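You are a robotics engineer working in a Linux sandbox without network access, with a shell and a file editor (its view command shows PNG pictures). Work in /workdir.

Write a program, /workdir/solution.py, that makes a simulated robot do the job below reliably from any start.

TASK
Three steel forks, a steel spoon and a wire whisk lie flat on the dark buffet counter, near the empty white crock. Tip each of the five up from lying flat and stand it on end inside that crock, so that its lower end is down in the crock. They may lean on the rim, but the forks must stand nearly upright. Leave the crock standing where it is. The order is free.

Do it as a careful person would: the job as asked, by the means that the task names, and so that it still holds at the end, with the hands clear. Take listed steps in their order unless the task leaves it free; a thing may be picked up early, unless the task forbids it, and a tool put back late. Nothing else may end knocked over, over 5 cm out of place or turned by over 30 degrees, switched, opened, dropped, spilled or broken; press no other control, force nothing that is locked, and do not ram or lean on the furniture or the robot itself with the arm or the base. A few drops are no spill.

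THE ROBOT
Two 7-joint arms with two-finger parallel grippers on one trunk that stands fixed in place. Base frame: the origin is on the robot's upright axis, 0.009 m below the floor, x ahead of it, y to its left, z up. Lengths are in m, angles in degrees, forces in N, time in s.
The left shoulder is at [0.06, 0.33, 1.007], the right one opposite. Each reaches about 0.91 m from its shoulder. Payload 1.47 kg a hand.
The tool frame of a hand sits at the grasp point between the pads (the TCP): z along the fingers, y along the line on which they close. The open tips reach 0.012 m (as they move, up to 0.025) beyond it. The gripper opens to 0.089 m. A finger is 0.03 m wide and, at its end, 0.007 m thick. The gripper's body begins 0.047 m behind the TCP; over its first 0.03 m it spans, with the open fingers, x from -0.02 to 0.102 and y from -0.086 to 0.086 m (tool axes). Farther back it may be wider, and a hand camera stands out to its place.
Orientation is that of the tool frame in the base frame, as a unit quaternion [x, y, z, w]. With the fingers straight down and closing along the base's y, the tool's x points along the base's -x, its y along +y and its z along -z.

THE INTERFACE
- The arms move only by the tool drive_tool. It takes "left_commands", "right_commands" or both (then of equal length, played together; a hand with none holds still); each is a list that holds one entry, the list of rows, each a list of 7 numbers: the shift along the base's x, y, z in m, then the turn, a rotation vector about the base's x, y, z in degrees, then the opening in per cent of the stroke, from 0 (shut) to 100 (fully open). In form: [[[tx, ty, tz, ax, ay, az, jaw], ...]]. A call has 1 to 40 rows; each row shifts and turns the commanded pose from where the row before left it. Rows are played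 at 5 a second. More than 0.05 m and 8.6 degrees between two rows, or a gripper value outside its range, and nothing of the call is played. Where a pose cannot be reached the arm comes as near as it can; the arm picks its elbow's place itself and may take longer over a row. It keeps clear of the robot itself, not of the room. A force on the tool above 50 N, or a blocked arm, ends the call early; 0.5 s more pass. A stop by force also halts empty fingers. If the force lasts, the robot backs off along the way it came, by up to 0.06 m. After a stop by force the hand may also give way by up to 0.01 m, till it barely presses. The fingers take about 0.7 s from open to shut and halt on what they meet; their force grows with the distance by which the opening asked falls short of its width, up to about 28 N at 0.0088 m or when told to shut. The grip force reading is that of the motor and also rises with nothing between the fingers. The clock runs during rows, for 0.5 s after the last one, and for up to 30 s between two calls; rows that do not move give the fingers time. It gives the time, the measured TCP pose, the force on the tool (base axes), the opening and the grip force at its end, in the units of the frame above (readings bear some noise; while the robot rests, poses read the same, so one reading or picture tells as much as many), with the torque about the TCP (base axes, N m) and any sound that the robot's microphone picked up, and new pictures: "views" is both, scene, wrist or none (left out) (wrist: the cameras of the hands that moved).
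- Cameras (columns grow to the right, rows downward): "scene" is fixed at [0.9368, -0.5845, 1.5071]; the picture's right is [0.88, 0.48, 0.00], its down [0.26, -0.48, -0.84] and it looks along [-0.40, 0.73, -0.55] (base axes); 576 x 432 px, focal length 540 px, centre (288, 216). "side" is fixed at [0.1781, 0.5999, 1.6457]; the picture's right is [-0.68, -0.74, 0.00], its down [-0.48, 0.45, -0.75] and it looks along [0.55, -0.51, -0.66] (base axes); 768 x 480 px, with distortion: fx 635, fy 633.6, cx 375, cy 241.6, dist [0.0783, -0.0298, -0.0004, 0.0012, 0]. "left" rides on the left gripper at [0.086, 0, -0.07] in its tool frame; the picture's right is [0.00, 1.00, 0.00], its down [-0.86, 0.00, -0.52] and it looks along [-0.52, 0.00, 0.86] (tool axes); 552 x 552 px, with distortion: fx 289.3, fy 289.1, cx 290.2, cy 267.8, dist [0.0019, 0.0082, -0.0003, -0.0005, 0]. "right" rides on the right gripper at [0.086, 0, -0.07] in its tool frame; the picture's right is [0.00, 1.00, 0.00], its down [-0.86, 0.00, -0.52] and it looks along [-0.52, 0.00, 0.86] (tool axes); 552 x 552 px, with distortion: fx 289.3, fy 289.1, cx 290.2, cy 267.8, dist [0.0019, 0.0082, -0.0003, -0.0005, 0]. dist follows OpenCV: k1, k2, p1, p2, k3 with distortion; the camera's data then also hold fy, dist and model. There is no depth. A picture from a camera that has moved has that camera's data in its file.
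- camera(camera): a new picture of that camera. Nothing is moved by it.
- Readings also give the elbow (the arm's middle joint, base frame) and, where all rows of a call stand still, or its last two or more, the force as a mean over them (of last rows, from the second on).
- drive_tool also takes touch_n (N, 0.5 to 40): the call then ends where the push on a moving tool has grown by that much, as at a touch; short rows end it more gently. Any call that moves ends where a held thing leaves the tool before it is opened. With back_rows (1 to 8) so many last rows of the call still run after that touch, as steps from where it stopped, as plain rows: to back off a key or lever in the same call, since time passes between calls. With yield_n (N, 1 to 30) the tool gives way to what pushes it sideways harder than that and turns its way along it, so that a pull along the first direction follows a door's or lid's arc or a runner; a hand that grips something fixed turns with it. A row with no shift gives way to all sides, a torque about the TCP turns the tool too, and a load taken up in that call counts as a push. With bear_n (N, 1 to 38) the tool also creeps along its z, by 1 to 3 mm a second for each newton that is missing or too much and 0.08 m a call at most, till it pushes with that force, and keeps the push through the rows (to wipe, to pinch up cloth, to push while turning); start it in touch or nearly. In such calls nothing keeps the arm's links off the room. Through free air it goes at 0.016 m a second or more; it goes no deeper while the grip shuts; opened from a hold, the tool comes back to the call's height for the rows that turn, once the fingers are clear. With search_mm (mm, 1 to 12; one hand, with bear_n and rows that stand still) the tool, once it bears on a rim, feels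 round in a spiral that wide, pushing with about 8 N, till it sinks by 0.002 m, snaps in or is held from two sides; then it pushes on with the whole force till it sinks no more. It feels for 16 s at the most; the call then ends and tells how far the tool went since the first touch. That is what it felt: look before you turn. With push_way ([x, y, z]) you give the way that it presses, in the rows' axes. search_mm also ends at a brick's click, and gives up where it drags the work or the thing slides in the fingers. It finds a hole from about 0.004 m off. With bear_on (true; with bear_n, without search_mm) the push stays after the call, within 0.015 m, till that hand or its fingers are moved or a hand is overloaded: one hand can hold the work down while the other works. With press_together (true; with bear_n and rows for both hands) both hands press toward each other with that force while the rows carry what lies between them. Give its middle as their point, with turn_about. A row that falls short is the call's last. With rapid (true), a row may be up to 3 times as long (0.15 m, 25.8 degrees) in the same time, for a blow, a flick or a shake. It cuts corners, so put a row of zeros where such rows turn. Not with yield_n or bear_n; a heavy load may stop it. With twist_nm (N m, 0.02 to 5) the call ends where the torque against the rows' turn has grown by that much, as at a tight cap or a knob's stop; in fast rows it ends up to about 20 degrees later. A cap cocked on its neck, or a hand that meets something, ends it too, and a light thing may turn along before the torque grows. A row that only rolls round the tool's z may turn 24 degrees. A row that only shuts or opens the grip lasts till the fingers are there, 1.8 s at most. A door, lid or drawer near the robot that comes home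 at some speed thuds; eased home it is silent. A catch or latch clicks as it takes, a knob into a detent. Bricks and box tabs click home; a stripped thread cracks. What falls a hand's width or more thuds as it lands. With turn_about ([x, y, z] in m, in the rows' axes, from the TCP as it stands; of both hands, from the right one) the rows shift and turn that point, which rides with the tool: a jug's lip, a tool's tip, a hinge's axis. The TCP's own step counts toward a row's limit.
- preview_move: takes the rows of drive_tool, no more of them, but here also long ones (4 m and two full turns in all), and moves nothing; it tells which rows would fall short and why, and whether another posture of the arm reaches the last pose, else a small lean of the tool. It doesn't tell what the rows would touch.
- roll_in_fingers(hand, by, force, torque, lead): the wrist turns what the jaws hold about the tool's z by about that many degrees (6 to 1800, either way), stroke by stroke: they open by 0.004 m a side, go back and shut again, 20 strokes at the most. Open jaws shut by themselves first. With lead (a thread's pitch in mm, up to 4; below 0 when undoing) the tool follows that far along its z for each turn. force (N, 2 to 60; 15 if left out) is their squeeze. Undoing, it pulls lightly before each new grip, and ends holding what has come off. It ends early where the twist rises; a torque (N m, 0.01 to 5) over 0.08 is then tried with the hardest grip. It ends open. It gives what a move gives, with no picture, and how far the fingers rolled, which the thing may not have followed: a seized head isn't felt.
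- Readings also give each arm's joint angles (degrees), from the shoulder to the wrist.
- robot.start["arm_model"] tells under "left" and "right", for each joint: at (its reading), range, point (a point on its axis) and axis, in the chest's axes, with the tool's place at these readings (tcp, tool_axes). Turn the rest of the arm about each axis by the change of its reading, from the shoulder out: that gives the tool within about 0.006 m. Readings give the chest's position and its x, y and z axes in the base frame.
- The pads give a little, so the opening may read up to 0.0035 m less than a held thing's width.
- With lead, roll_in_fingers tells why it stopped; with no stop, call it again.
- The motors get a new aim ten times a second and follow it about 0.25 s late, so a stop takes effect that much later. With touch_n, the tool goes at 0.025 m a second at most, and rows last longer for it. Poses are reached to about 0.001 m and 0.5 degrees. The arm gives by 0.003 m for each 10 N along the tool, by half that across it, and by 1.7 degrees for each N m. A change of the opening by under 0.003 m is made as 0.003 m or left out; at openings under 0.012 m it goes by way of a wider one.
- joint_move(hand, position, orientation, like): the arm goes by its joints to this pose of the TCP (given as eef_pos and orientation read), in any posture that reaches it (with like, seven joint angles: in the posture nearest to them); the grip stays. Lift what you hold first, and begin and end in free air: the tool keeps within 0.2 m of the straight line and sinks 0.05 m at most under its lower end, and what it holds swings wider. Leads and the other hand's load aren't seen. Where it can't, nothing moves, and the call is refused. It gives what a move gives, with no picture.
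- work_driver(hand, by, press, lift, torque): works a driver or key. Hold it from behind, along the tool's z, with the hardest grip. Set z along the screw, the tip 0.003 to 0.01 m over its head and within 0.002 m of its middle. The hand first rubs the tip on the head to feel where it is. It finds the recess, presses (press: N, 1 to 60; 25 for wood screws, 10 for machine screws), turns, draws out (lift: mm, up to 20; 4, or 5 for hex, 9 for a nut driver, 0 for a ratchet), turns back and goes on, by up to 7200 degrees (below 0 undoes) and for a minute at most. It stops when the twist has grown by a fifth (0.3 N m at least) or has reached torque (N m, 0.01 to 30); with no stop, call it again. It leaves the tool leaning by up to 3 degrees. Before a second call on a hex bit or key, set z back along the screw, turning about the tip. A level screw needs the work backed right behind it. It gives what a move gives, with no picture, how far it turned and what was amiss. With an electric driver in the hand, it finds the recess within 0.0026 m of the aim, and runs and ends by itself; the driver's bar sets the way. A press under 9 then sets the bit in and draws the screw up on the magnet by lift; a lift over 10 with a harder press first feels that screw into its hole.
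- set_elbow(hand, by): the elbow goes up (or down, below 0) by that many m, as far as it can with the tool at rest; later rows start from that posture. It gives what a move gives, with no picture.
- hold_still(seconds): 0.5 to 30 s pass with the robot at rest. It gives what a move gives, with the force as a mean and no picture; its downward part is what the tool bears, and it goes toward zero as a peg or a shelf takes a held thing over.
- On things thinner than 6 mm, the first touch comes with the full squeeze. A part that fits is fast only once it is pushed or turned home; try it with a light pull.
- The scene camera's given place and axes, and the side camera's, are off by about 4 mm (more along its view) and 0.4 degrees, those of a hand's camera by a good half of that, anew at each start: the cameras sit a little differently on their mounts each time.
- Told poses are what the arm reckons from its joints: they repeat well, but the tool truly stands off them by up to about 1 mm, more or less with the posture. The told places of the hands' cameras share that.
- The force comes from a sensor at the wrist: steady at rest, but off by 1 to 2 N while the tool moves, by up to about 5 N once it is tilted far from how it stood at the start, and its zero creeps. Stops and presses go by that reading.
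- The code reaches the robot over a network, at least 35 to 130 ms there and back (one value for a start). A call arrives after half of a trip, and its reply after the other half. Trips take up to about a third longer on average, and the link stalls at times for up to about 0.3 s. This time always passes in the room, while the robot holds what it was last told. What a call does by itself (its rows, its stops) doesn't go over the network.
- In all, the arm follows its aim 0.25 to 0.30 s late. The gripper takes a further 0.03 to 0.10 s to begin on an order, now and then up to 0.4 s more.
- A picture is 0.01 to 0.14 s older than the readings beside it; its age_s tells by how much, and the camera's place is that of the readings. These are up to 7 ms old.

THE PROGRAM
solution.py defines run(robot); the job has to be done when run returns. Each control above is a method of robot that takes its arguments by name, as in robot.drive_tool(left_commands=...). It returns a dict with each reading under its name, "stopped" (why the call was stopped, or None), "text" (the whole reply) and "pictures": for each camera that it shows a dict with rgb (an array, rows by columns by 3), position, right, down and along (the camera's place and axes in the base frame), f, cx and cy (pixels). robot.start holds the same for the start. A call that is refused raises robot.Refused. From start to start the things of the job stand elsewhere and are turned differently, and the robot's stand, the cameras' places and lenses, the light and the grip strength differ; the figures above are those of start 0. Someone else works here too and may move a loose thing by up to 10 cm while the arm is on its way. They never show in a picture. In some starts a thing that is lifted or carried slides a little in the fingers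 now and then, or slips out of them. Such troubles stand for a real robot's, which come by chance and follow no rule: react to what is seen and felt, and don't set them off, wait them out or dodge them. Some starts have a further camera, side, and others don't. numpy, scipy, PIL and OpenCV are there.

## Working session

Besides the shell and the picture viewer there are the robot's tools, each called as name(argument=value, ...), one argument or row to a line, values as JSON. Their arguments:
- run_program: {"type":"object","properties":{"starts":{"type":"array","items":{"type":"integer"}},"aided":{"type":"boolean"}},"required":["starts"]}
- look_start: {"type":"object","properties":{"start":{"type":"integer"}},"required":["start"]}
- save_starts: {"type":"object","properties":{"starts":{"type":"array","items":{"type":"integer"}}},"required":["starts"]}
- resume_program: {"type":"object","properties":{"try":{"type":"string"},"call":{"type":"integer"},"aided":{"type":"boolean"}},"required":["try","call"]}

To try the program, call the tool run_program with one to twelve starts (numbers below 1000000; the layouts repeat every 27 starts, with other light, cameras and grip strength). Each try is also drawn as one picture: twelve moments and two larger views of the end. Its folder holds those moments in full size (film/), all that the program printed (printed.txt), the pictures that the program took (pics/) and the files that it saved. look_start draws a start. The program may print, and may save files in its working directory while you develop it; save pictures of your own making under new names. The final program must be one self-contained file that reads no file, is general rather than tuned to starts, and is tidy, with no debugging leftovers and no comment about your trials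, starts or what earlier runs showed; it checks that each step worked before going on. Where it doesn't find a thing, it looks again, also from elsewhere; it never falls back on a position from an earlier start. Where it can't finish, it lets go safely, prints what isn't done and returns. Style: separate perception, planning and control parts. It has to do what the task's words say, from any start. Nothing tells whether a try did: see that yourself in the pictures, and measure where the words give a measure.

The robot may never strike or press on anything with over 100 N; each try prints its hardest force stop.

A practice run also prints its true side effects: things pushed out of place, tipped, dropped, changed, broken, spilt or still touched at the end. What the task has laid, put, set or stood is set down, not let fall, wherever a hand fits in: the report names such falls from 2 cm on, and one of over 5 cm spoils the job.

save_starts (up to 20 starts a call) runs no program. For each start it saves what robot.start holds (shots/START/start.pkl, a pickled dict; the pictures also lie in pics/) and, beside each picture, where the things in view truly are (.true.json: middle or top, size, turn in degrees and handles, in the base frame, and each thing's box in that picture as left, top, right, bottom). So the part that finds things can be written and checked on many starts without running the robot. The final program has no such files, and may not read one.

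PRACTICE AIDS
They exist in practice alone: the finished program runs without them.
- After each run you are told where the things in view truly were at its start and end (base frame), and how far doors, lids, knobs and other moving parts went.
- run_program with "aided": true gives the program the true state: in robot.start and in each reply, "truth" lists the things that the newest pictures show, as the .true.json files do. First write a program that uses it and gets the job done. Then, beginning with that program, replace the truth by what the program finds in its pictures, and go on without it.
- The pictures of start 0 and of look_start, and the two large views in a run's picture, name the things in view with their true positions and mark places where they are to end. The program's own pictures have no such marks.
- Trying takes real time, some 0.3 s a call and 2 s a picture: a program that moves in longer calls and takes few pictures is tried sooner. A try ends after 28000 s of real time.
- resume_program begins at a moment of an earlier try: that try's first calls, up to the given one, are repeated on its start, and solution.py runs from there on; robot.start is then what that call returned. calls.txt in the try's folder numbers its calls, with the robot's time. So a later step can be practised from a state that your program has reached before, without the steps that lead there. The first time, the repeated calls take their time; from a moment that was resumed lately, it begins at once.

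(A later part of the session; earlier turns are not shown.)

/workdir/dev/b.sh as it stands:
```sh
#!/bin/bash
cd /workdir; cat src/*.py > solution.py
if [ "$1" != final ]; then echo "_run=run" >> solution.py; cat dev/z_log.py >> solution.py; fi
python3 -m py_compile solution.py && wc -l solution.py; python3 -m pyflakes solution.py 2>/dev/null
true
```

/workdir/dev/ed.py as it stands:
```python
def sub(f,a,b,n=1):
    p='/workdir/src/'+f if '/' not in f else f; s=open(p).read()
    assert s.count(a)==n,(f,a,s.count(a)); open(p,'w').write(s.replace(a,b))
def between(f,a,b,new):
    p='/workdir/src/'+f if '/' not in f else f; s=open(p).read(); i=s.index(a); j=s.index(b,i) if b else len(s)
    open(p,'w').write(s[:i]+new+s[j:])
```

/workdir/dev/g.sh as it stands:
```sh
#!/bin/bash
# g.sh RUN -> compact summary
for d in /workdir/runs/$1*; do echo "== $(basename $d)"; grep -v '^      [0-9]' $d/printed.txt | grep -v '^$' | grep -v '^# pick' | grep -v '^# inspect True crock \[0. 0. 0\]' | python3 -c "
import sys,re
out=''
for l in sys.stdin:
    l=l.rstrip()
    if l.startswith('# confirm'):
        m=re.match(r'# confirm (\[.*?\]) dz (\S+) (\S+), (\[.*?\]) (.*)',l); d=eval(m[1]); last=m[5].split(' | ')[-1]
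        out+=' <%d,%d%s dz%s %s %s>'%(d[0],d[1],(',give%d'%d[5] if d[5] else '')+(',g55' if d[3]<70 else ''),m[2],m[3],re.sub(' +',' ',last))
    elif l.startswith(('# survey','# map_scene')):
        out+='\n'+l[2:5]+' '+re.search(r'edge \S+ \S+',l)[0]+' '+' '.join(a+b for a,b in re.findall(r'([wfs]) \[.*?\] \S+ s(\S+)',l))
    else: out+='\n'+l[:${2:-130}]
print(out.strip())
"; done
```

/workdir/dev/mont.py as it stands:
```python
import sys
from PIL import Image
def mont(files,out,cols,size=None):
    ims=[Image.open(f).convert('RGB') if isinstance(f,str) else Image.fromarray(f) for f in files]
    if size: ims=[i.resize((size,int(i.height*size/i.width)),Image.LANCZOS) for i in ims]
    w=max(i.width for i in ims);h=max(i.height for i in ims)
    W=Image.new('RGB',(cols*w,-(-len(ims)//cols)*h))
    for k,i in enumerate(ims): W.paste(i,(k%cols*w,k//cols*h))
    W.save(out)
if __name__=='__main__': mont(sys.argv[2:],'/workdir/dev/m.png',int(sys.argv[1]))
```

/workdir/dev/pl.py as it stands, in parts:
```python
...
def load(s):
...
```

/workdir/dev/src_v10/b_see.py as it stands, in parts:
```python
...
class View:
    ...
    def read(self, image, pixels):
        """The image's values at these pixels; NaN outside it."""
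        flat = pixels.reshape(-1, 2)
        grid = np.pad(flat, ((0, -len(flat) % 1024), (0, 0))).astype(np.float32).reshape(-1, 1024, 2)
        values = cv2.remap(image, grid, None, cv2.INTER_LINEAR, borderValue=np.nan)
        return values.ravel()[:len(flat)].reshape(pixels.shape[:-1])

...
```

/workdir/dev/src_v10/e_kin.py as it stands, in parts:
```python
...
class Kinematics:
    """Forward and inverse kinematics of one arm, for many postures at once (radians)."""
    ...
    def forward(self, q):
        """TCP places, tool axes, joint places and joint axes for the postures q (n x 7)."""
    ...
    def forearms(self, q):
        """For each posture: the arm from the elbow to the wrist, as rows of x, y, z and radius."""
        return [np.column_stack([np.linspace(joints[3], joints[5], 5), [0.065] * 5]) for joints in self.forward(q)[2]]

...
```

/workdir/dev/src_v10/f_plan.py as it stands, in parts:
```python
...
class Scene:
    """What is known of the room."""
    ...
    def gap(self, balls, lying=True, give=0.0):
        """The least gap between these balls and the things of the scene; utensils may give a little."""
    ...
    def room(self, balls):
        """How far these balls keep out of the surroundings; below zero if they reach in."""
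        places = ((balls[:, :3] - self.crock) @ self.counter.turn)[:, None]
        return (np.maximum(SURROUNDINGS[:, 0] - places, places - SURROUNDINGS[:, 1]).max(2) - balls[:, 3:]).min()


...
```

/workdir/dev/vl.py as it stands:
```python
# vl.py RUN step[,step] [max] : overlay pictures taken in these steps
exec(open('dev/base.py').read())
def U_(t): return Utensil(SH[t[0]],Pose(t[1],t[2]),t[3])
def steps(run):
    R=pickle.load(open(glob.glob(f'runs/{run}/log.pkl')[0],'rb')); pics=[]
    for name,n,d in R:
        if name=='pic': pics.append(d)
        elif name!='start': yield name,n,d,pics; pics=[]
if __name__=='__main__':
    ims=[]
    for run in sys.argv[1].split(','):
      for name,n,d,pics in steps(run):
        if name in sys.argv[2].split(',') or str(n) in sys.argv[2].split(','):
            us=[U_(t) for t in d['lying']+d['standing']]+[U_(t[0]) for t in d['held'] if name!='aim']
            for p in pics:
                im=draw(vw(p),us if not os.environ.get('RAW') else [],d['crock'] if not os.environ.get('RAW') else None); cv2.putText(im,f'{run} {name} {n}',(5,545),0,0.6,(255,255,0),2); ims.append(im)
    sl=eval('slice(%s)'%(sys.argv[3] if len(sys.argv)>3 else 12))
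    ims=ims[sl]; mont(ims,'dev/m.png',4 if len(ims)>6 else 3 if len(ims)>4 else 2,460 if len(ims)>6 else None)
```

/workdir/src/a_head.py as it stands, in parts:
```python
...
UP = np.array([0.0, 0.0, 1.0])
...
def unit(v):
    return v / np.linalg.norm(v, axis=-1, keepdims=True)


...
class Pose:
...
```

View /workdir/runs/051_start1136/film.png

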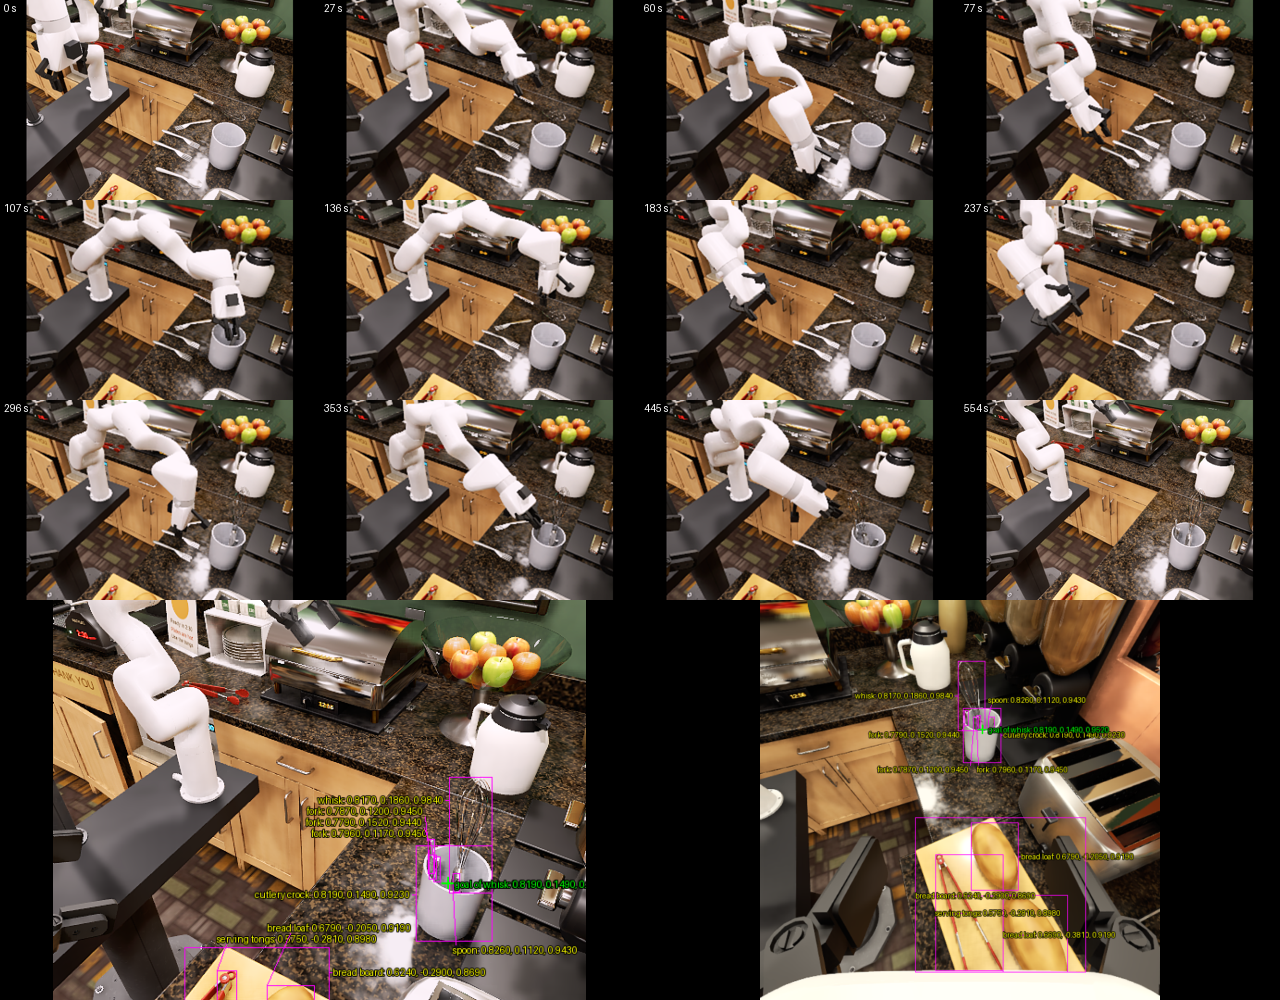

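```bash
cd /workdir && cp solution.py dev/final_v10.py && dev/b.sh && ls runs/051_start1136 runs/051_start1136/film
```

```text
1614 solution.py
runs/051_start1136:
calls.txt
film
film.png
pics
printed.txt
solution.py

runs/051_start1136/film:
00_0s.png
01_27s.png
02_60s.png
03_77s.png
04_107s.png
05_136s.png
06_183s.png
07_237s.png
08_296s.png
09_353s.png
10_445s.png
11_554s.png
```

run_program(
  starts=[1136],
  aided=true,
)

```text
start 1136: the program ran to its end; ended at 485 s after 238 calls; force stops 0; side effects: none; picture: runs/052_start1136/film.png
truly, at the start (base frame, m): fork middle [0.636, 0.09, 0.862], turned -3.0 degrees; fork middle [0.64, 0.16, 0.862], turned -3.0 degrees; fork middle [0.658, 0.259, 0.862], turned -133.0 degrees; spoon middle [0.706, -0.004, 0.862], turned 5.0 degrees; cutlery crock middle [0.82, 0.15, 0.923], turned -3.0 degrees; whisk middle [0.712, 0.406, 0.882], turned -17.0 degrees; serving tongs middle [0.575, -0.281, 0.898], turned -89.0 degrees; bread loaf middle [0.679, -0.205, 0.919], turned -90.0 degrees
truly, at the end (base frame, m): fork middle [0.807, 0.191, 0.945], turned -63.0 degrees; fork middle [0.791, 0.12, 0.945], turned 37.0 degrees; fork middle [0.78, 0.16, 0.945], turned -13.0 degrees; spoon middle [0.844, 0.119, 0.943], turned 119.0 degrees; cutlery crock middle [0.82, 0.15, 0.923], turned -3.0 degrees; whisk middle [0.859, 0.181, 1.004], turned 4.0 degrees; serving tongs middle [0.575, -0.281, 0.898], turned -89.0 degrees; bread loaf middle [0.679, -0.205, 0.919], turned -90.0 degrees; bread loaf middle [0.669, -0.381, 0.919], turned -90.0 degrees; bread board middle [0.624, -0.29, 0.869], turned -89.0 degrees
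truly, parts that move: milk jug lid turns from 0 (shut) to 85 (open) degrees: -0 at the start, -0 to -0 on the way, -0 at the end; cereal-side toaster cancel button slides from 0 (shut) to 2 (open) mm: -0 at the start, -0 to -0 on the way, -0 at the end; cereal-side toaster browning dial turns from 0 (shut) to 250 (open) degrees: 100 at the start, 100 to 100 on the way, 100 at the end; oat rings dispenser knob turns from 0 (shut) to 360 (open) degrees: -0 at the start, -0 to -0 on the way, -0 at the end; granola dispenser knob turns from 0 (shut) to 360 (open) degrees: -0 at the start, -0 to -0 on the way, -0 at the end; corn flakes dispenser knob turns from 0 (shut) to 360 (open) degrees: -0 at the start, -0 to -0 on the way, -0 at the end; cereal cabinet drawer slides from 0 (shut) to 400 (open) mm: 0 at the start, 0 to 0 on the way, 0 at the end; cereal-side toaster lever slides from 0 (shut) to 76 (open) mm: -0 at the start, -0 to -0 on the way, -0 at the end
```

View /workdir/runs/051_start1136/film/05_136s.png

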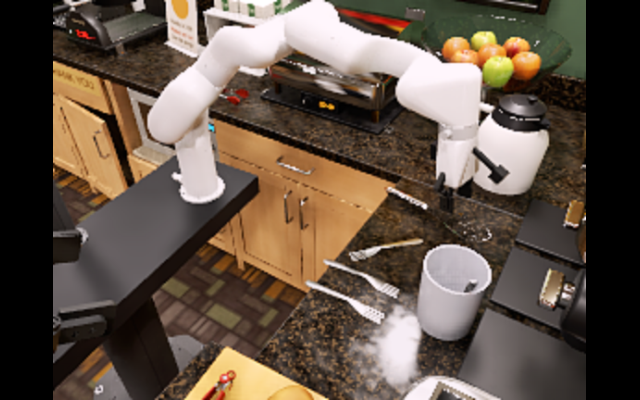

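```bash
cd /workdir && awk '{printf "%s:%s:%s ", $1,int($2),substr($4,1,1)}' runs/051_start1136/calls.txt | cut -c1-1700; echo; ls runs/051_start1136/pics | grep png | tr '\n' ' '; dev/g.sh 052; grep -l 'forearm' runs/*/printed.txt; cat dev/z_resume.py | head -30; sed -n 1,36p dev/z_log.py | cut -c1-220
```

```text
1:3:j 2:4:d 3:7:j 4:8:d 5:10:j 6:11:d 7:13:j 8:14:d 9:15:j 10:16:d 11:18:j 12:19:d 13:20:j 14:21:d 15:22:d 16:27:j 17:28:d 18:31:j 19:32:d 20:49:d 21:49:p 22:52:d 23:54:d 24:54:d 25:57:d 26:60:d 27:62:d 28:63:d 29:65:d 30:65:p 31:67:d 32:69:d 33:71:d 34:73:d 35:73:p 36:75:d 37:76:d 38:78:d 39:79:d 40:81:d 41:83:d 42:84:d 43:85:d 44:86:p 45:91:d 46:91:p 47:94:d 48:95:d 49:101:d 50:106:d 51:107:d 52:110:d 53:111:d 54:113:d 55:116:d 56:121:j 57:123:d 58:123:d 59:127:j 60:128:d 61:129:p 62:133:d 63:134:d 64:136:d 65:139:d 66:140:d 67:142:d 68:142:p 69:146:d 70:146:p 71:149:d 72:152:d 73:153:d 74:154:d 75:157:j 76:159:j 77:161:d 78:162:d 79:163:j 80:164:d 81:166:j 82:167:d 83:168:j 84:169:d 85:170:d 86:183:p 87:187:d 88:188:d 89:190:d 90:193:d 91:195:d 92:196:d 93:196:p 94:200:d 95:200:p 96:204:d 97:206:d 98:207:d 99:209:d 100:212:j 101:213:j 102:215:d 103:216:d 104:217:j 105:218:d 106:220:j 107:221:d 108:222:j 109:223:d 110:224:d 111:236:p 112:241:d 113:242:d 114:244:d 115:247:d 116:248:d 117:250:d 118:250:p 119:254:d 120:254:p 121:257:d 122:258:d 123:259:d 124:266:d 125:270:d 126:271:d 127:274:d 128:276:d 129:277:d 130:281:d 131:282:j 132:283:d 133:287:j 134:288:d 135:291:d 136:291:p 137:294:d 138:296:d 139:297:d 140:299:d 141:302:d 142:304:d 143:305:d 144:307:d 145:307:p 146:308:d 147:311:d 148:312:d 149:314:d 150:314:p 151:317:d 152:318:d 153:320:d 154:321:d 155:323:d 156:324:d 157:326:d 158:327:d 159:327:p 160:333:d 161:334:p 162:336:d 163:337:d 164:343:d 165:347:d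 166:348:d 167:351:d 168:352:d 169:354:d 170:357:d 171:362:j 172:364:d 173:365:d 174:369:j 175:370:d 176:372:d 177:372:p 178:377:d 179:379:d 180:380:d 181:383:d 182:385:d 183:388:d 184:389:d 185:390:d 186:390:p 

000_left.png 000_right.png 000_scene.png 000_side.png 002_left.png 005_right.png 007_right.png 010_left.png 012_left.png 014_left.png 017_left.png 018_right.png 021_left.png 023_left.png 030_left.png 050_left.png 061_right.png 075_left.png 078_left.png 081_left.png 099_left.png 102_left.png 104_left.png 106_left.png 107_right.png 111_left.png 129_left.png 131_left.png 133_left.png 135_left.png 136_right.png 140_left.png 150_right.png 151_left.png 162_left.png 164_left.png 170_left.png 186_left.png 196_right.png 207_left.png 209_left.png 215_left.png 231_left.png 241_right.png 253_left.png 255_left.png 260_left.png 276_left.png 286_right.png 291_right.png 302_left.png 304_left.png == 052_start1136
sur edge 0.25 -4 w0.71 f0.89 s0.88 f0.86 f0.79 <-45,-40 dz-3 0.9 s[ 0 -2 -1] t81>
# LEANT ['the left forearm leant on something, up to 104 N']
# LEANT ['the left forearm leant on something, up to 129 N']
Looking again: stopped in row 1 (left hand): the arm was blocked (forearm on something outside); the commanded pose is now the mea
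# LEANT ['the left forearm leant on something, up to 55 N']
# LEANT ['the left forearm leant on something, up to 32 N']
# LEANT ['the left forearm leant on something, up to 30 N']
sur edge 0.25 -4 w0.70 f0.89 f0.87 f0.80 <44,40 dz-9 0.62 w[ -9 -13 1] t90> <125,-50 dz-2 0.73 f[ 2 -3 -1] t99> <-180,0 dz-3 0.86 f[ 2 -1 -1] t99> <-125,50 dz-2 0.91 f[ 2 1 -1] t99>
All five stand in the crock
runs/022_start0/printed.txt
runs/023_start0/printed.txt
runs/051_start1136/printed.txt
runs/052_start1136/printed.txt

# ---- resume support: restore what the earlier try knew ----
def _resume(RUN,CALL):
    R=pickle.load(open(f'/workdir/runs/{RUN}/log.pkl','rb')); st=R[0][2]; d=[x for n,c,x in R if n in('advance','survey','map_scene') and c<=CALL][-1]
    SH={'fork':FORK,'spoon':SPOON,'whisk':WHISK}; U=lambda t:Utensil(SH[t[0]],Pose(t[1],t[2]),t[3])
    init=Job.__init__
    def i2(self,robot):
        for k in('arm_model','chest position','chest axes'): robot.start.setdefault(k,st[k])
        init(self,robot)
    Job.__init__=i2
    def stations(self):
        crock=d['crock']; self.arm,self.watcher=sorted(self.arms,key=lambda arm:np.linalg.norm(arm.kinematics.shoulder-crock))
        self.scene=Scene(Pose(*d['counter']),crock,[U(t) for t in d['lying']],[U(t) for t in d['standing']],carried(hand_balls(Arm.STROKE)+[0,0,0,0.04],self.watcher.tool))
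        self.planner=Planner(self.arm.kinematics,self.scene); self.sighting,_=fit_crock([self.watcher.view()],crock,0.01); self.touched=True
        self.arm.camera_rise=crock[2]-[x for n,c,x in R if n in('survey','map_scene')][0]['crock'][2]; self.look_inside()
    Job.take_up_stations=stations

# ---- dev logging ----
import pickle, traceback, time
_REC=[]; _T={}
def _truth():
    T=_T.get('t',[]); return '; '.join(f"{t['name'][:2]} {t['centre']} y{t['yaw']:.0f} t{t['tilt']} {t['foot_top_z']}" for t in T if t['name'] in('fork','spoon','whisk') and (t['tilt']>2 or t['foot_top_z'][1]>0.93))
class _Spy:
    def __init__(s,r): s.r=r; s.start=r.start; s.Refused=r.Refused
    def __getattr__(s,n):
        def f(**k):
            try: r=getattr(s.r,n)(**k)
            except s.Refused as e: print('# REFUSED',n,e); raise
            _T['n']=_T.get('n',0)+1
            if 'truth' in r: _T['t']=r['truth']
            side=k.get('hand') or k.get('camera') or ('left' if 'left_commands' in k else 'right')
            if r.get('pictures'): r['side']=side; _REC.append(('pic',_T['n'],r))
            if side+'_eef_pos' in r: print('     ',_T['n'],n[:5],side[0],{a:b for a,b in k.items() if a in('touch_n','bear_n','views')},'t',r['time'],r[side+'_eef_pos'],'F',r[side+'_force'],'w',r[side+'_grip_width'],'q',
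            if n=='preview_move' and 'every row' not in r['text']: print('# PREVIEW',r['text'][:300].replace('\n',' '))
            if 'leant' in r['text']: print('# LEANT',[l for l in r['text'].split('\n') if 'leant' in l])
            now={f"{t['name'][:2]} {t['centre']} y{t['yaw']:.0f} t{t['tilt']}" for t in _T.get('t',[]) if t['name'] in('fork','spoon','whisk','cutlery crock')}
            if now-_T.get('old',set()): print('      0      >','; '.join(now-_T.get('old',set())))
            _T['old']=now|{o for o in _T.get('old',set()) if o.endswith('t0')}
            return r
        return f
def _wrap(cls,name,after=None):
    old=getattr(cls,name)
    def new(self,*a,**k):
        try:
            r=old(self,*a,**k)
        finally:
            if cls is Job: _REC.append((name,_T.get('n'),_state(self,a)))
        if after: print('#',name,after(self,r,*a).replace('array','').replace('np.float64','').replace('np.float32','').replace('(','').replace(')','').replace('.,','').replace('.]',']'))
        return r
    setattr(cls,name,new)
def _u(u): return (u.shape.name,u.pose.place.copy(),u.pose.turn.copy(),u.score)
def _state(j,a):
```

```bash
cd /workdir && grep -v '^\s*$' runs/052_start1136/printed.txt | grep -B9 -A5 'LEANT' | cut -c1-250; grep -c LEANT runs/*/printed.txt | grep -v ':0'
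```

```text
      62 drive l {} t 130.6 [0.7527, 0.3953, 0.9454] F [0.0, -0.1, 0.4] w 0.0888 q [-11, 41, 8, 65, -1, 65, -21]  
      63 drive l {'views': 'wrist'} t 132.3 [0.7526, 0.3955, 0.9462] F [-0.1, 0.2, 0.2] w 0.0888 q [-11, 41, 8, 65, -1, 65, -21]  
      64 drive l {} t 134.3 [0.7527, 0.3955, 0.9468] F [0.2, -0.1, 0.2] w 0.062 q [-11, 41, 8, 65, -1, 65, -21]  
      65 drive l {'touch_n': 3} t 137.4 [0.7504, 0.3939, 0.8851] F [0.3, -0.5, 0.5] w 0.062 q [-11, 42, 7, 73, -2, 56, -21]  
      66 drive l {} t 138.8 [0.7505, 0.3938, 0.8855] F [0.4, -0.3, 0.5] w 0.0436 q [-11, 42, 7, 73, -2, 56, -21]  
      67 drive l {} t 140.0 [0.7503, 0.3939, 0.8893] F [-0.2, -0.1, 0.1] w 0.0436 q [-11, 42, 7, 73, -1, 56, -21]  
      0      > wh [0.712, 0.406, 0.885] y-17 t1
# pick w [0.713, 0.405, 0.857] -15 s0.71 aim - st 0.040 w 0.0436 [ 1 -2  2] t1
      69 drive l {} t 144.2 [0.7028, 0.2809, 1.0658] F [-6.1, -14.1, 8.5] w 0.0436 q [-72, 66, 78, 114, -77, -11, 3]  stopped in row 16 (left hand): the arm was blocked (forearm on something outside); the com
# LEANT ['the left forearm leant on something, up to 104 N']
      0      > wh [0.7, 0.288, 1.024] y-48 t74
      0      > wh [0.714, 0.307, 1.018] y-61 t80
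      71 drive l {} t 146.1 [0.719, 0.3257, 1.1086] F [-3.8, -3.3, 18.6] w 0.0432 q [-73, 62, 78, 108, -79, -13, 1]  stopped in row 1 (left hand): the arm was blocked (forearm on something outside); the comm
# LEANT ['the left forearm leant on something, up to 129 N']
      0      > wh [0.74, 0.321, 1.07] y-169 t101
Looking again: stopped in row 1 (left hand): the arm was blocked (forearm on something outside); the commanded pose is now the measured one
      72 drive l {'touch_n': 2} t 146.8 [0.7243, 0.3395, 1.0932] F [-0.5, -0.6, -0.2] w 0.0432 q [-73, 60, 75, 108, -77, -15, 1]  stopped in row 1 (left hand): the arm was blocked (forearm on something outside); the comm
# LEANT ['the left forearm leant on something, up to 55 N']
      0      > wh [0.745, 0.337, 1.053] y-165 t100
      73 drive l {} t 148.4 [0.7226, 0.3342, 1.0992] F [-0.7, -0.7, 1.2] w 0.064 q [-74, 62, 78, 108, -79, -13, 1]  
# LEANT ['the left forearm leant on something, up to 32 N']
      0      > wh [0.722, 0.338, 0.996] y161 t99
      74 joint l {} t 150.2 [0.6756, 0.3551, 1.0753] F [-0.5, -0.5, 0.9] w 0.064 q [-89, 53, 93, 118, -51, 18, -20]  
# LEANT ['the left forearm leant on something, up to 30 N']
      0      > wh [0.703, 0.346, 0.984] y146 t111
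      75 joint l {} t 151.4 [0.6452, 0.3816, 1.0826] F [0.0, 0.0, 0.7] w 0.064 q [-105, 30, 101, 126, -46, 13, -15]  
      0      > wh [0.642, 0.406, 0.871] y138 t115
      76 joint l {} t 154.0 [0.6309, 0.3925, 1.0844] F [0.1, -0.2, 1.0] w 0.064 q [-43, -9, 35, 124, 22, 23, -58]  
      0      > wh [0.642, 0.407, 0.871] y137 t112
runs/052_start1136/printed.txt:5
```

```bash
cd /workdir && export OMP_NUM_THREADS=1 OPENBLAS_NUM_THREADS=1 && cat > /tmp/t.py <<'E'
src=open('dev/vl.py').read().split("if __name__")[0]
exec(src)
import re
np.set_printoptions(precision=3,suppress=True,linewidth=200)
R=pickle.load(open('runs/052_start1136/log.pkl','rb')); st=R[0][2]
K=Kinematics(st,'left')
for q in ([-11,42,7,73,-1,56,-21],[-72,66,78,114,-77,-11,3],[-73,62,78,108,-79,-13,1],[-89,53,93,118,-51,18,-20]):
    t,T,P,A=K.forward(np.radians([q])); print(q,t[0],'z',T[0][:,2],'x',T[0][:,0]); print(P[0][[1,3,4,5,6]].round(3).tolist())
for name,n,d,pics in steps('052_start1136'):
    if name=='survey': print(d['crock'],d['counter']); break
print(st['arm_model']['left'])
E
python3 /tmp/t.py; grep -v '^\s*$' runs/052_start1136/printed.txt | grep ' r {' | head -5 | cut -c1-200; grep -v '^\s*$' runs/052_start1136/printed.txt | grep -A6 '# pick w' | tail -16 | cut -c1-200; ls runs/052_start1136/film
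```

```text
[-11, 42, 7, 73, -1, 56, -21] [0.75  0.393 0.886] z [ 0.166 -0.049 -0.985] x [ 0.95  -0.26   0.173]
[[0.06, 0.33, 1.007], [0.292, 0.369, 1.19], [0.634, 0.397, 1.117], [0.634, 0.397, 1.117], [0.725, 0.4, 1.034]]
[-72, 66, 78, 114, -77, -11, 3] [0.702 0.277 1.06 ] z [ 0.787 -0.598 -0.154] x [ 0.102 -0.121  0.987]
[[0.06, 0.33, 1.007], [0.193, 0.573, 1.116], [0.503, 0.437, 1.023], [0.503, 0.437, 1.023], [0.585, 0.367, 1.083]]
[-73, 62, 78, 108, -79, -13, 1] [0.724 0.328 1.104] z [ 0.853 -0.511 -0.104] x [-0.016 -0.226  0.974]
[[0.06, 0.33, 1.007], [0.186, 0.567, 1.135], [0.515, 0.473, 1.056], [0.515, 0.473, 1.056], [0.596, 0.405, 1.119]]
[-89, 53, 93, 118, -51, 18, -20] [0.678 0.363 1.077] z [ 0.753 -0.386 -0.532] x [ 0.339 -0.465  0.818]
[[0.06, 0.33, 1.007], [0.117, 0.561, 1.186], [0.453, 0.471, 1.144], [0.453, 0.471, 1.144], [0.565, 0.421, 1.157]]
[0.823 0.149 0.856] (array([0.574, 0.162, 0.856]), array([[ 0.998,  0.069,  0.   ],
       [-0.069,  0.998,  0.   ],
       [ 0.   ,  0.   ,  1.   ]]))
{'at': [54.8, -26.89, -18.58, 88.45, -9.31, 116.89, -146.14], 'range': [[-175.0, 175.0], [-116.0, 118.0], [-175.0, 175.0], [-3.0, 181.0], [-175.0, 175.0], [-95.0, 178.0], [-175.0, 175.0]], 'point': [[0.06, 0.33, 0.0], [0.06, 0.33, 0.0], [-0.0164, 0.4383, 0.2613], [0.0229, 0.4117, 0.2838], [0.2547, 0.2712, 0.507], [0.2547, 0.2712, 0.507], [0.3178, 0.2288, 0.4101]], 'axis': [[0.0, 0.0, -1.0], [0.8172, 0.5764, 0.0], [0.2607, -0.3696, -0.8919], [0.6107, 0.7786, -0.1441], [-0.7404, 0.4969, -0.4526], [0.5572, 0.8304, 0.0002], [-0.0004, 0.0001, 1.0]], 'slides': [False, False, False, False, False, False, False], 'tcp': [0.3179, 0.2288, 0.2603], 'tool_axes': [[-1.0, 0.0002, -0.0004], [0.0002, 1.0, -0.0001], [0.0004, -0.0001, -1.0]]}
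      3 joint r {} t 7.2 [0.45, -0.3305, 1.2775] F [-0.3, -0.2, 0.1] w 0.0888 q [3, -41, -8, 119, 14, 60, -27]  
      4 drive r {'views': 'wrist'} t 8.0 [0.4503, -0.33, 1.2774] F [-0.3, -0.1, 0.1] w 0.0888 q [4, -41, -8, 119, 14, 60, -27]  
      5 joint r {} t 10.4 [0.5724, -0.3009, 1.2825] F [-0.2, -0.8, -0.3] w 0.0888 q [-19, -3, -4, 92, 65, 89, -88]  
      6 drive r {'views': 'wrist'} t 11.6 [0.5721, -0.3006, 1.2824] F [-0.2, -0.6, -0.4] w 0.0888 q [-19, -3, -4, 92, 65, 88, -88]  
      15 drive r {'views': 'wrist'} t 22.6 [0.572, -0.3008, 1.2824] F [-0.2, -0.3, -0.1] w 0.0888 q [-19, -3, -4, 92, 65, 88, -88]  
# pick w [0.713, 0.405, 0.857] -15 s0.71 aim - st 0.040 w 0.0436 [ 1 -2  2] t1
      69 drive l {} t 144.2 [0.7028, 0.2809, 1.0658] F [-6.1, -14.1, 8.5] w 0.0436 q [-72, 66, 78, 114, -77, -11, 3]  stopped in row 16 (left hand): the arm was blocked (forearm on something outside);
# LEANT ['the left forearm leant on something, up to 104 N']
      0      > wh [0.7, 0.288, 1.024] y-48 t74
      0      > wh [0.714, 0.307, 1.018] y-61 t80
      71 drive l {} t 146.1 [0.719, 0.3257, 1.1086] F [-3.8, -3.3, 18.6] w 0.0432 q [-73, 62, 78, 108, -79, -13, 1]  stopped in row 1 (left hand): the arm was blocked (forearm on something outside); t
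# LEANT ['the left forearm leant on something, up to 129 N']
--
# pick w [0.656, 0.403, 0.857] 141 s0.70 aim - st -0.036 w 0.0196 [14 -2 12] t112
      96 drive l {} t 197.2 [0.7638, 0.3425, 1.0105] F [0.1, -0.4, 0.3] w 0.0196 q [26, 29, -31, 87, 9, 39, -155]  
      0      > wh [0.789, 0.366, 1.031] y38 t99
      98 drive l {} t 200.5 [0.8194, 0.152, 1.1309] F [0.1, -0.7, 0.4] w 0.0196 q [38, 48, -39, 46, -5, 56, -133]  
      0      > wh [0.838, 0.17, 1.162] y-98 t87
      99 drive r {'views': 'wrist'} t 201.3 [0.5697, -0.2813, 1.2856] F [-0.2, -0.5, -0.3] w 0.0888 q [-18, -3, -3, 91, 65, 89, -88]  
      0      > wh [0.838, 0.17, 1.161] y-96 t87
00_0s.png
01_27s.png
02_53s.png
03_74s.png
04_105s.png
05_139s.png
06_162s.png
07_212s.png
08_265s.png
09_331s.png
10_395s.png
11_485s.png
```

```bash
cd /workdir && export OMP_NUM_THREADS=1 OPENBLAS_NUM_THREADS=1 && cat > dev/el.py <<'E'
# el.py PREFIX... : least room of the real forearm at the end of each call
exec(open('dev/base.py').read())
import re
for pre in sys.argv[1:]:
  for run in sorted(glob.glob(f'runs/{pre}*')):
    try: R=pickle.load(open(run+'/log.pkl','rb'))
    except Exception: continue
    st=R[0][2]; d=[x for n,c,x in R if n=='survey']
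    if not d or 'arm_model' not in st: continue
    d=d[0]; S=Scene(Pose(*d['counter']),d['crock'],[],[],np.array([[9,9,9,0.]]))
    K={s[0]:Kinematics(st,s) for s in('left','right')}; out=[]; mq=0
    for l in open(run+'/printed.txt'):
        m=re.match(r'\s+(\d+) (drive|joint|set_e) (.) .* q (\[.*?\])',l)
        if m:
            q=np.radians([eval(m[4])]); f=K[m[3]].forearms(q)[0]; mq=max(mq,abs(eval(m[4])[2]))
            out.append((round(1000*S.room(f)),int(m[1]),m[2][0]+m[3],m[4],round(1000*S.gap(f))))
    out.sort(); print(run[5:],'q3max',mq,'gap',min(o[4] for o in out),'n<0:',sum(o[0]<0 for o in out),*out[0][:4])
E
python3 dev/el.py 047 048 050 052
```

```text
047_start1061 q3max 104 gap 77 n<0: 0 53 5 jl [-3, 23, 11, 62, 60, 84, -81]
047_start1062 q3max 101 gap 76 n<0: 0 73 140 dl [-43, 37, 38, 78, 36, 68, 106]
047_start1063 q3max 44 gap 80 n<0: 0 68 129 dl [-30, 26, 38, 85, 37, 58, 97]
047_start1064 q3max 103 gap 79 n<0: 0 70 93 dl [-61, 15, 32, 130, -49, -37, 23]
047_start1065 q3max 82 gap 88 n<0: 2 -21 108 dl [-50, 74, 76, 81, 54, 43, -119]
047_start1066 q3max 48 gap 90 n<0: 0 78 72 dl [-32, 24, 19, 118, -43, -34, 21]
047_start1067 q3max 97 gap 99 n<0: 0 78 6 dl [-1, 30, 15, 51, 56, 84, -76]
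047_start1068 q3max 145 gap 75 n<0: 0 74 142 dl [-67, 46, 72, 96, 4, 39, 113]
047_start1080 q3max 51 gap 115 n<0: 1 -7 73 dl [-45, 37, 51, 110, -17, -21, -16]
047_start1107 q3max 51 gap 118 n<0: 1 -3 73 dl [-44, 37, 51, 109, -15, -20, -18]
048_start1069 q3max 72 gap 65 n<0: 0 51 96 dl [-54, 20, 25, 121, -52, -35, 26]
048_start1070 q3max 43 gap 76 n<0: 0 101 29 dl [27, 39, -8, 78, 5, 65, 22]
048_start1071 q3max 92 gap 75 n<0: 0 65 129 dl [-62, 21, 34, 124, -49, -35, 20]
048_start1072 q3max 49 gap 74 n<0: 0 68 30 dl [35, 37, -7, 87, -1, 37, 15]
048_start1073 q3max 60 gap 77 n<0: 0 100 27 dl [7, 28, 13, 98, 0, 36, -18]
048_start1074 q3max 58 gap 85 n<0: 0 69 66 dl [-21, 20, 15, 108, 34, 22, -57]
048_start1075 q3max 42 gap 82 n<0: 0 25 73 dl [-31, 22, 18, 119, -49, -35, 25]
048_start1076 q3max 96 gap 81 n<0: 0 78 214 jl [16, 20, -32, 95, -107, -42, 95]
048_start1077 q3max 113 gap 68 n<0: 0 50 73 dl [-34, 22, 11, 116, -54, -36, 32]
048_start1078 q3max 135 gap 78 n<0: 0 76 119 dl [-17, 30, 0, 80, 57, 77, 97]
048_start1079 q3max 75 gap 78 n<0: 0 40 74 dl [-37, 16, 15, 126, -51, -39, 28]
048_start1084 q3max 88 gap 95 n<0: 0 36 50 dr [-22, 31, 16, 90, 10, 90, -149]
050_start1085 q3max 125 gap 74 n<0: 0 22 312 dl [-10, 32, 9, 79, 15, 74, -104]
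050_start1088 q3max 68 gap 77 n<0: 0 45 5 jl [-3, 24, 12, 62, 59, 84, -81]
050_start1094 q3max 107 gap 80 n<0: 0 78 5 jl [0, 29, 11, 54, 58, 84, -79]
050_start1111 q3max 90 gap 78 n<0: 0 39 46 dr [-17, 30, 11, 87, 13, 95, -149]
050_start1115 q3max 90 gap 97 n<0: 0 52 5 jl [-3, 24, 12, 60, 59, 84, -80]
050_start1121 q3max 77 gap 53 n<0: 0 67 5 jl [-1, 29, 14, 56, 57, 83, -80]
052_start1136 q3max 101 gap 84 n<0: 5 -44 69 dl [-72, 66, 78, 114, -77, -11, 3]
```

```bash
cd /workdir && export OMP_NUM_THREADS=1 OPENBLAS_NUM_THREADS=1 && cat > dev/sw.py <<'E'
exec(open('dev/base.py').read())
import re
def swivel(K,q):
    P=K.forward(np.array([q]))[2][0]; a=unit(P[5]-P[0]); e=P[3]-P[0]; e-=a*(e@a); up=unit(UP-a*a[2]); left=np.cross(up,a)
    return np.degrees(np.arctan2(e@left,e@up))*np.sign(K.shoulder[1])
def calls(run):
    R=pickle.load(open(run+'/log.pkl','rb')); st=R[0][2]
    K={s[0]:Kinematics(st,s) for s in('left','right')}; last={}; t0=0
    for l in open(run+'/printed.txt'):
        m=re.match(r'\s+(\d+) (drive|joint|set_e) (.) (\{.*\}) t (\S+) (\[.*?\]) .* q (\[.*?\])',l)
        if m:
            q=np.radians(eval(m[7]))
            if m[3] in last: yield int(m[1]),m[2],m[3],m[4],float(m[5])-t0,K[m[3]],last[m[3]],q
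            last[m[3]]=q; t0=float(m[5])
if __name__=='__main__':
  for pre in sys.argv[1:]:
    for run in sorted(glob.glob(f'runs/{pre}*')):
      o=[]
      for n,kind,s,opt,dt,K,a,b in calls(run):
        sa,sb=swivel(K,a),swivel(K,b)
        if kind=='drive' and abs(sb-sa)>12: o.append('%d%s:%.0f>%.0f'%(n,s,sa,sb))
      print(run[5:],' '.join(o))
E
python3 dev/sw.py 047 048 052
```

```text
047_start1061 46r:-17>4 64r:-27>3 79r:7>-8 105r:9>-17 112r:-18>-49 120r:-48>-17 137r:-17>3 144r:2>-26 152r:-24>3 172r:-25>-1 179r:-1>-20 181r:-20>-70 206r:21>-1 229r:-5>7 283r:-17>2
047_start1062 26l:8>-7 68l:8>-8 75l:-8>6 132l:-2>-15 140l:-14>23 175l:11>-1
047_start1063 35l:12>26 41l:26>9 68l:11>-15 76l:-15>-0 119l:0>13 139l:11>-3 148l:-3>9 154l:8>-5
047_start1064 86l:7>-6 93l:-6>8 127l:-1>17 133l:17>-14 141l:-27>16 184l:-4>10 194l:11>-12 226l:-0>-36 228l:-36>-53
047_start1065 89l:-7>47 91l:47>67 168l:8>26 174l:26>1
047_start1066 24l:-1>18 33l:18>-16 39l:-16>-0 148l:9>25 154l:24>-1 164l:14>-1
047_start1067 41r:-0>-25 49r:-26>-0 67r:9>-15 74r:-15>-65 76r:-65>-78 174r:-17>-2 207r:-0>12 216r:9>-6 233r:-17>-1
047_start1068 65l:-5>10 111l:-5>14 126l:5>-14 127l:-14>-30 129l:-30>-42 134l:-30>28 136l:28>43 211l:0>-13 219l:-19>-0
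047_start1080 50l:-10>4 66l:-7>12 73l:12>28 75l:28>4 161l:-3>21
047_start1107 50l:-9>4 66l:-7>12 73l:12>28 75l:28>4 161l:-3>21
048_start1069 24l:-1>16 55l:9>41 61l:40>10 89l:6>-10 96l:-10>8 126l:1>20 132l:21>2 183l:-6>10 193l:11>-15 225l:-1>-21 227l:-21>-38
048_start1070 
048_start1071 62l:-10>5 122l:5>-11 129l:-11>12 159l:1>15 165l:16>-18 173l:-28>10 226l:7>-5
048_start1072 174l:9>-14 206l:-3>16
048_start1073 67l:4>-8 160l:-9>8 170l:11>-21
048_start1074 143l:2>17 149l:17>-2 157l:-1>18 159l:18>-1 185l:4>19
048_start1075 105l:7>26 111l:26>1 119l:2>15 147l:3>18 153l:17>-1 161l:1>13 163l:13>-2
048_start1076 26l:10>-6 35l:-6>16 49l:27>8 104l:11>-7 111l:-8>6 187l:12>28 193l:28>-12 201l:-8>15 203l:15>-1
048_start1077 25l:11>-4 194l:7>-15 202l:-28>-69 204l:-69>-83
048_start1078 68l:8>-15 76l:-15>-2 147l:11>26 153l:25>-9 156l:-15>-30 159l:-27>-13 161l:-13>14 171l:11>-10 195l:11>-6 215l:-2>-23
048_start1079 34l:2>34 48l:43>9 67l:12>-4 172l:11>-5 180l:-3>10 223l:3>17
048_start1084 55r:8>-9 63r:-8>9 103r:-10>-52 132r:-4>26
052_start1136 69l:5>63 98l:-15>-31 220l:5>19
```

```bash
cd /workdir && python3 - <<'E'
exec(open('/workdir/dev/ed.py').read())
sub('/workdir/dev/z_log.py',"            if r.get('pictures'): r['side']","""            if side+'_joint angles' in r and n!='preview_move':
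                if n=='drive_tool': _T.setdefault('rows',[]).append((_T['n'],side,k,_T.get('q'+side),{a:r[side+a] for a in('_joint angles','_eef_pos','_orientation','_elbow')},r['stopped'],r['time']-_T.get('time',0))); pickle.dump(_T['rows'],open('rows.pkl','wb'))
                _T['q'+side]={a:r[side+a] for a in('_joint angles','_eef_pos','_orientation','_elbow')}
            if n=='preview_move': _T.setdefault('pv',r); pickle.dump({a:b for a,b in _T['pv'].items() if a!='pictures'},open('pv.pkl','wb'))
            _T['time']=r.get('time',_T.get('time',0))
            if r.get('pictures'): r['side']""")
E
dev/b.sh
```

```text
1619 solution.py
```

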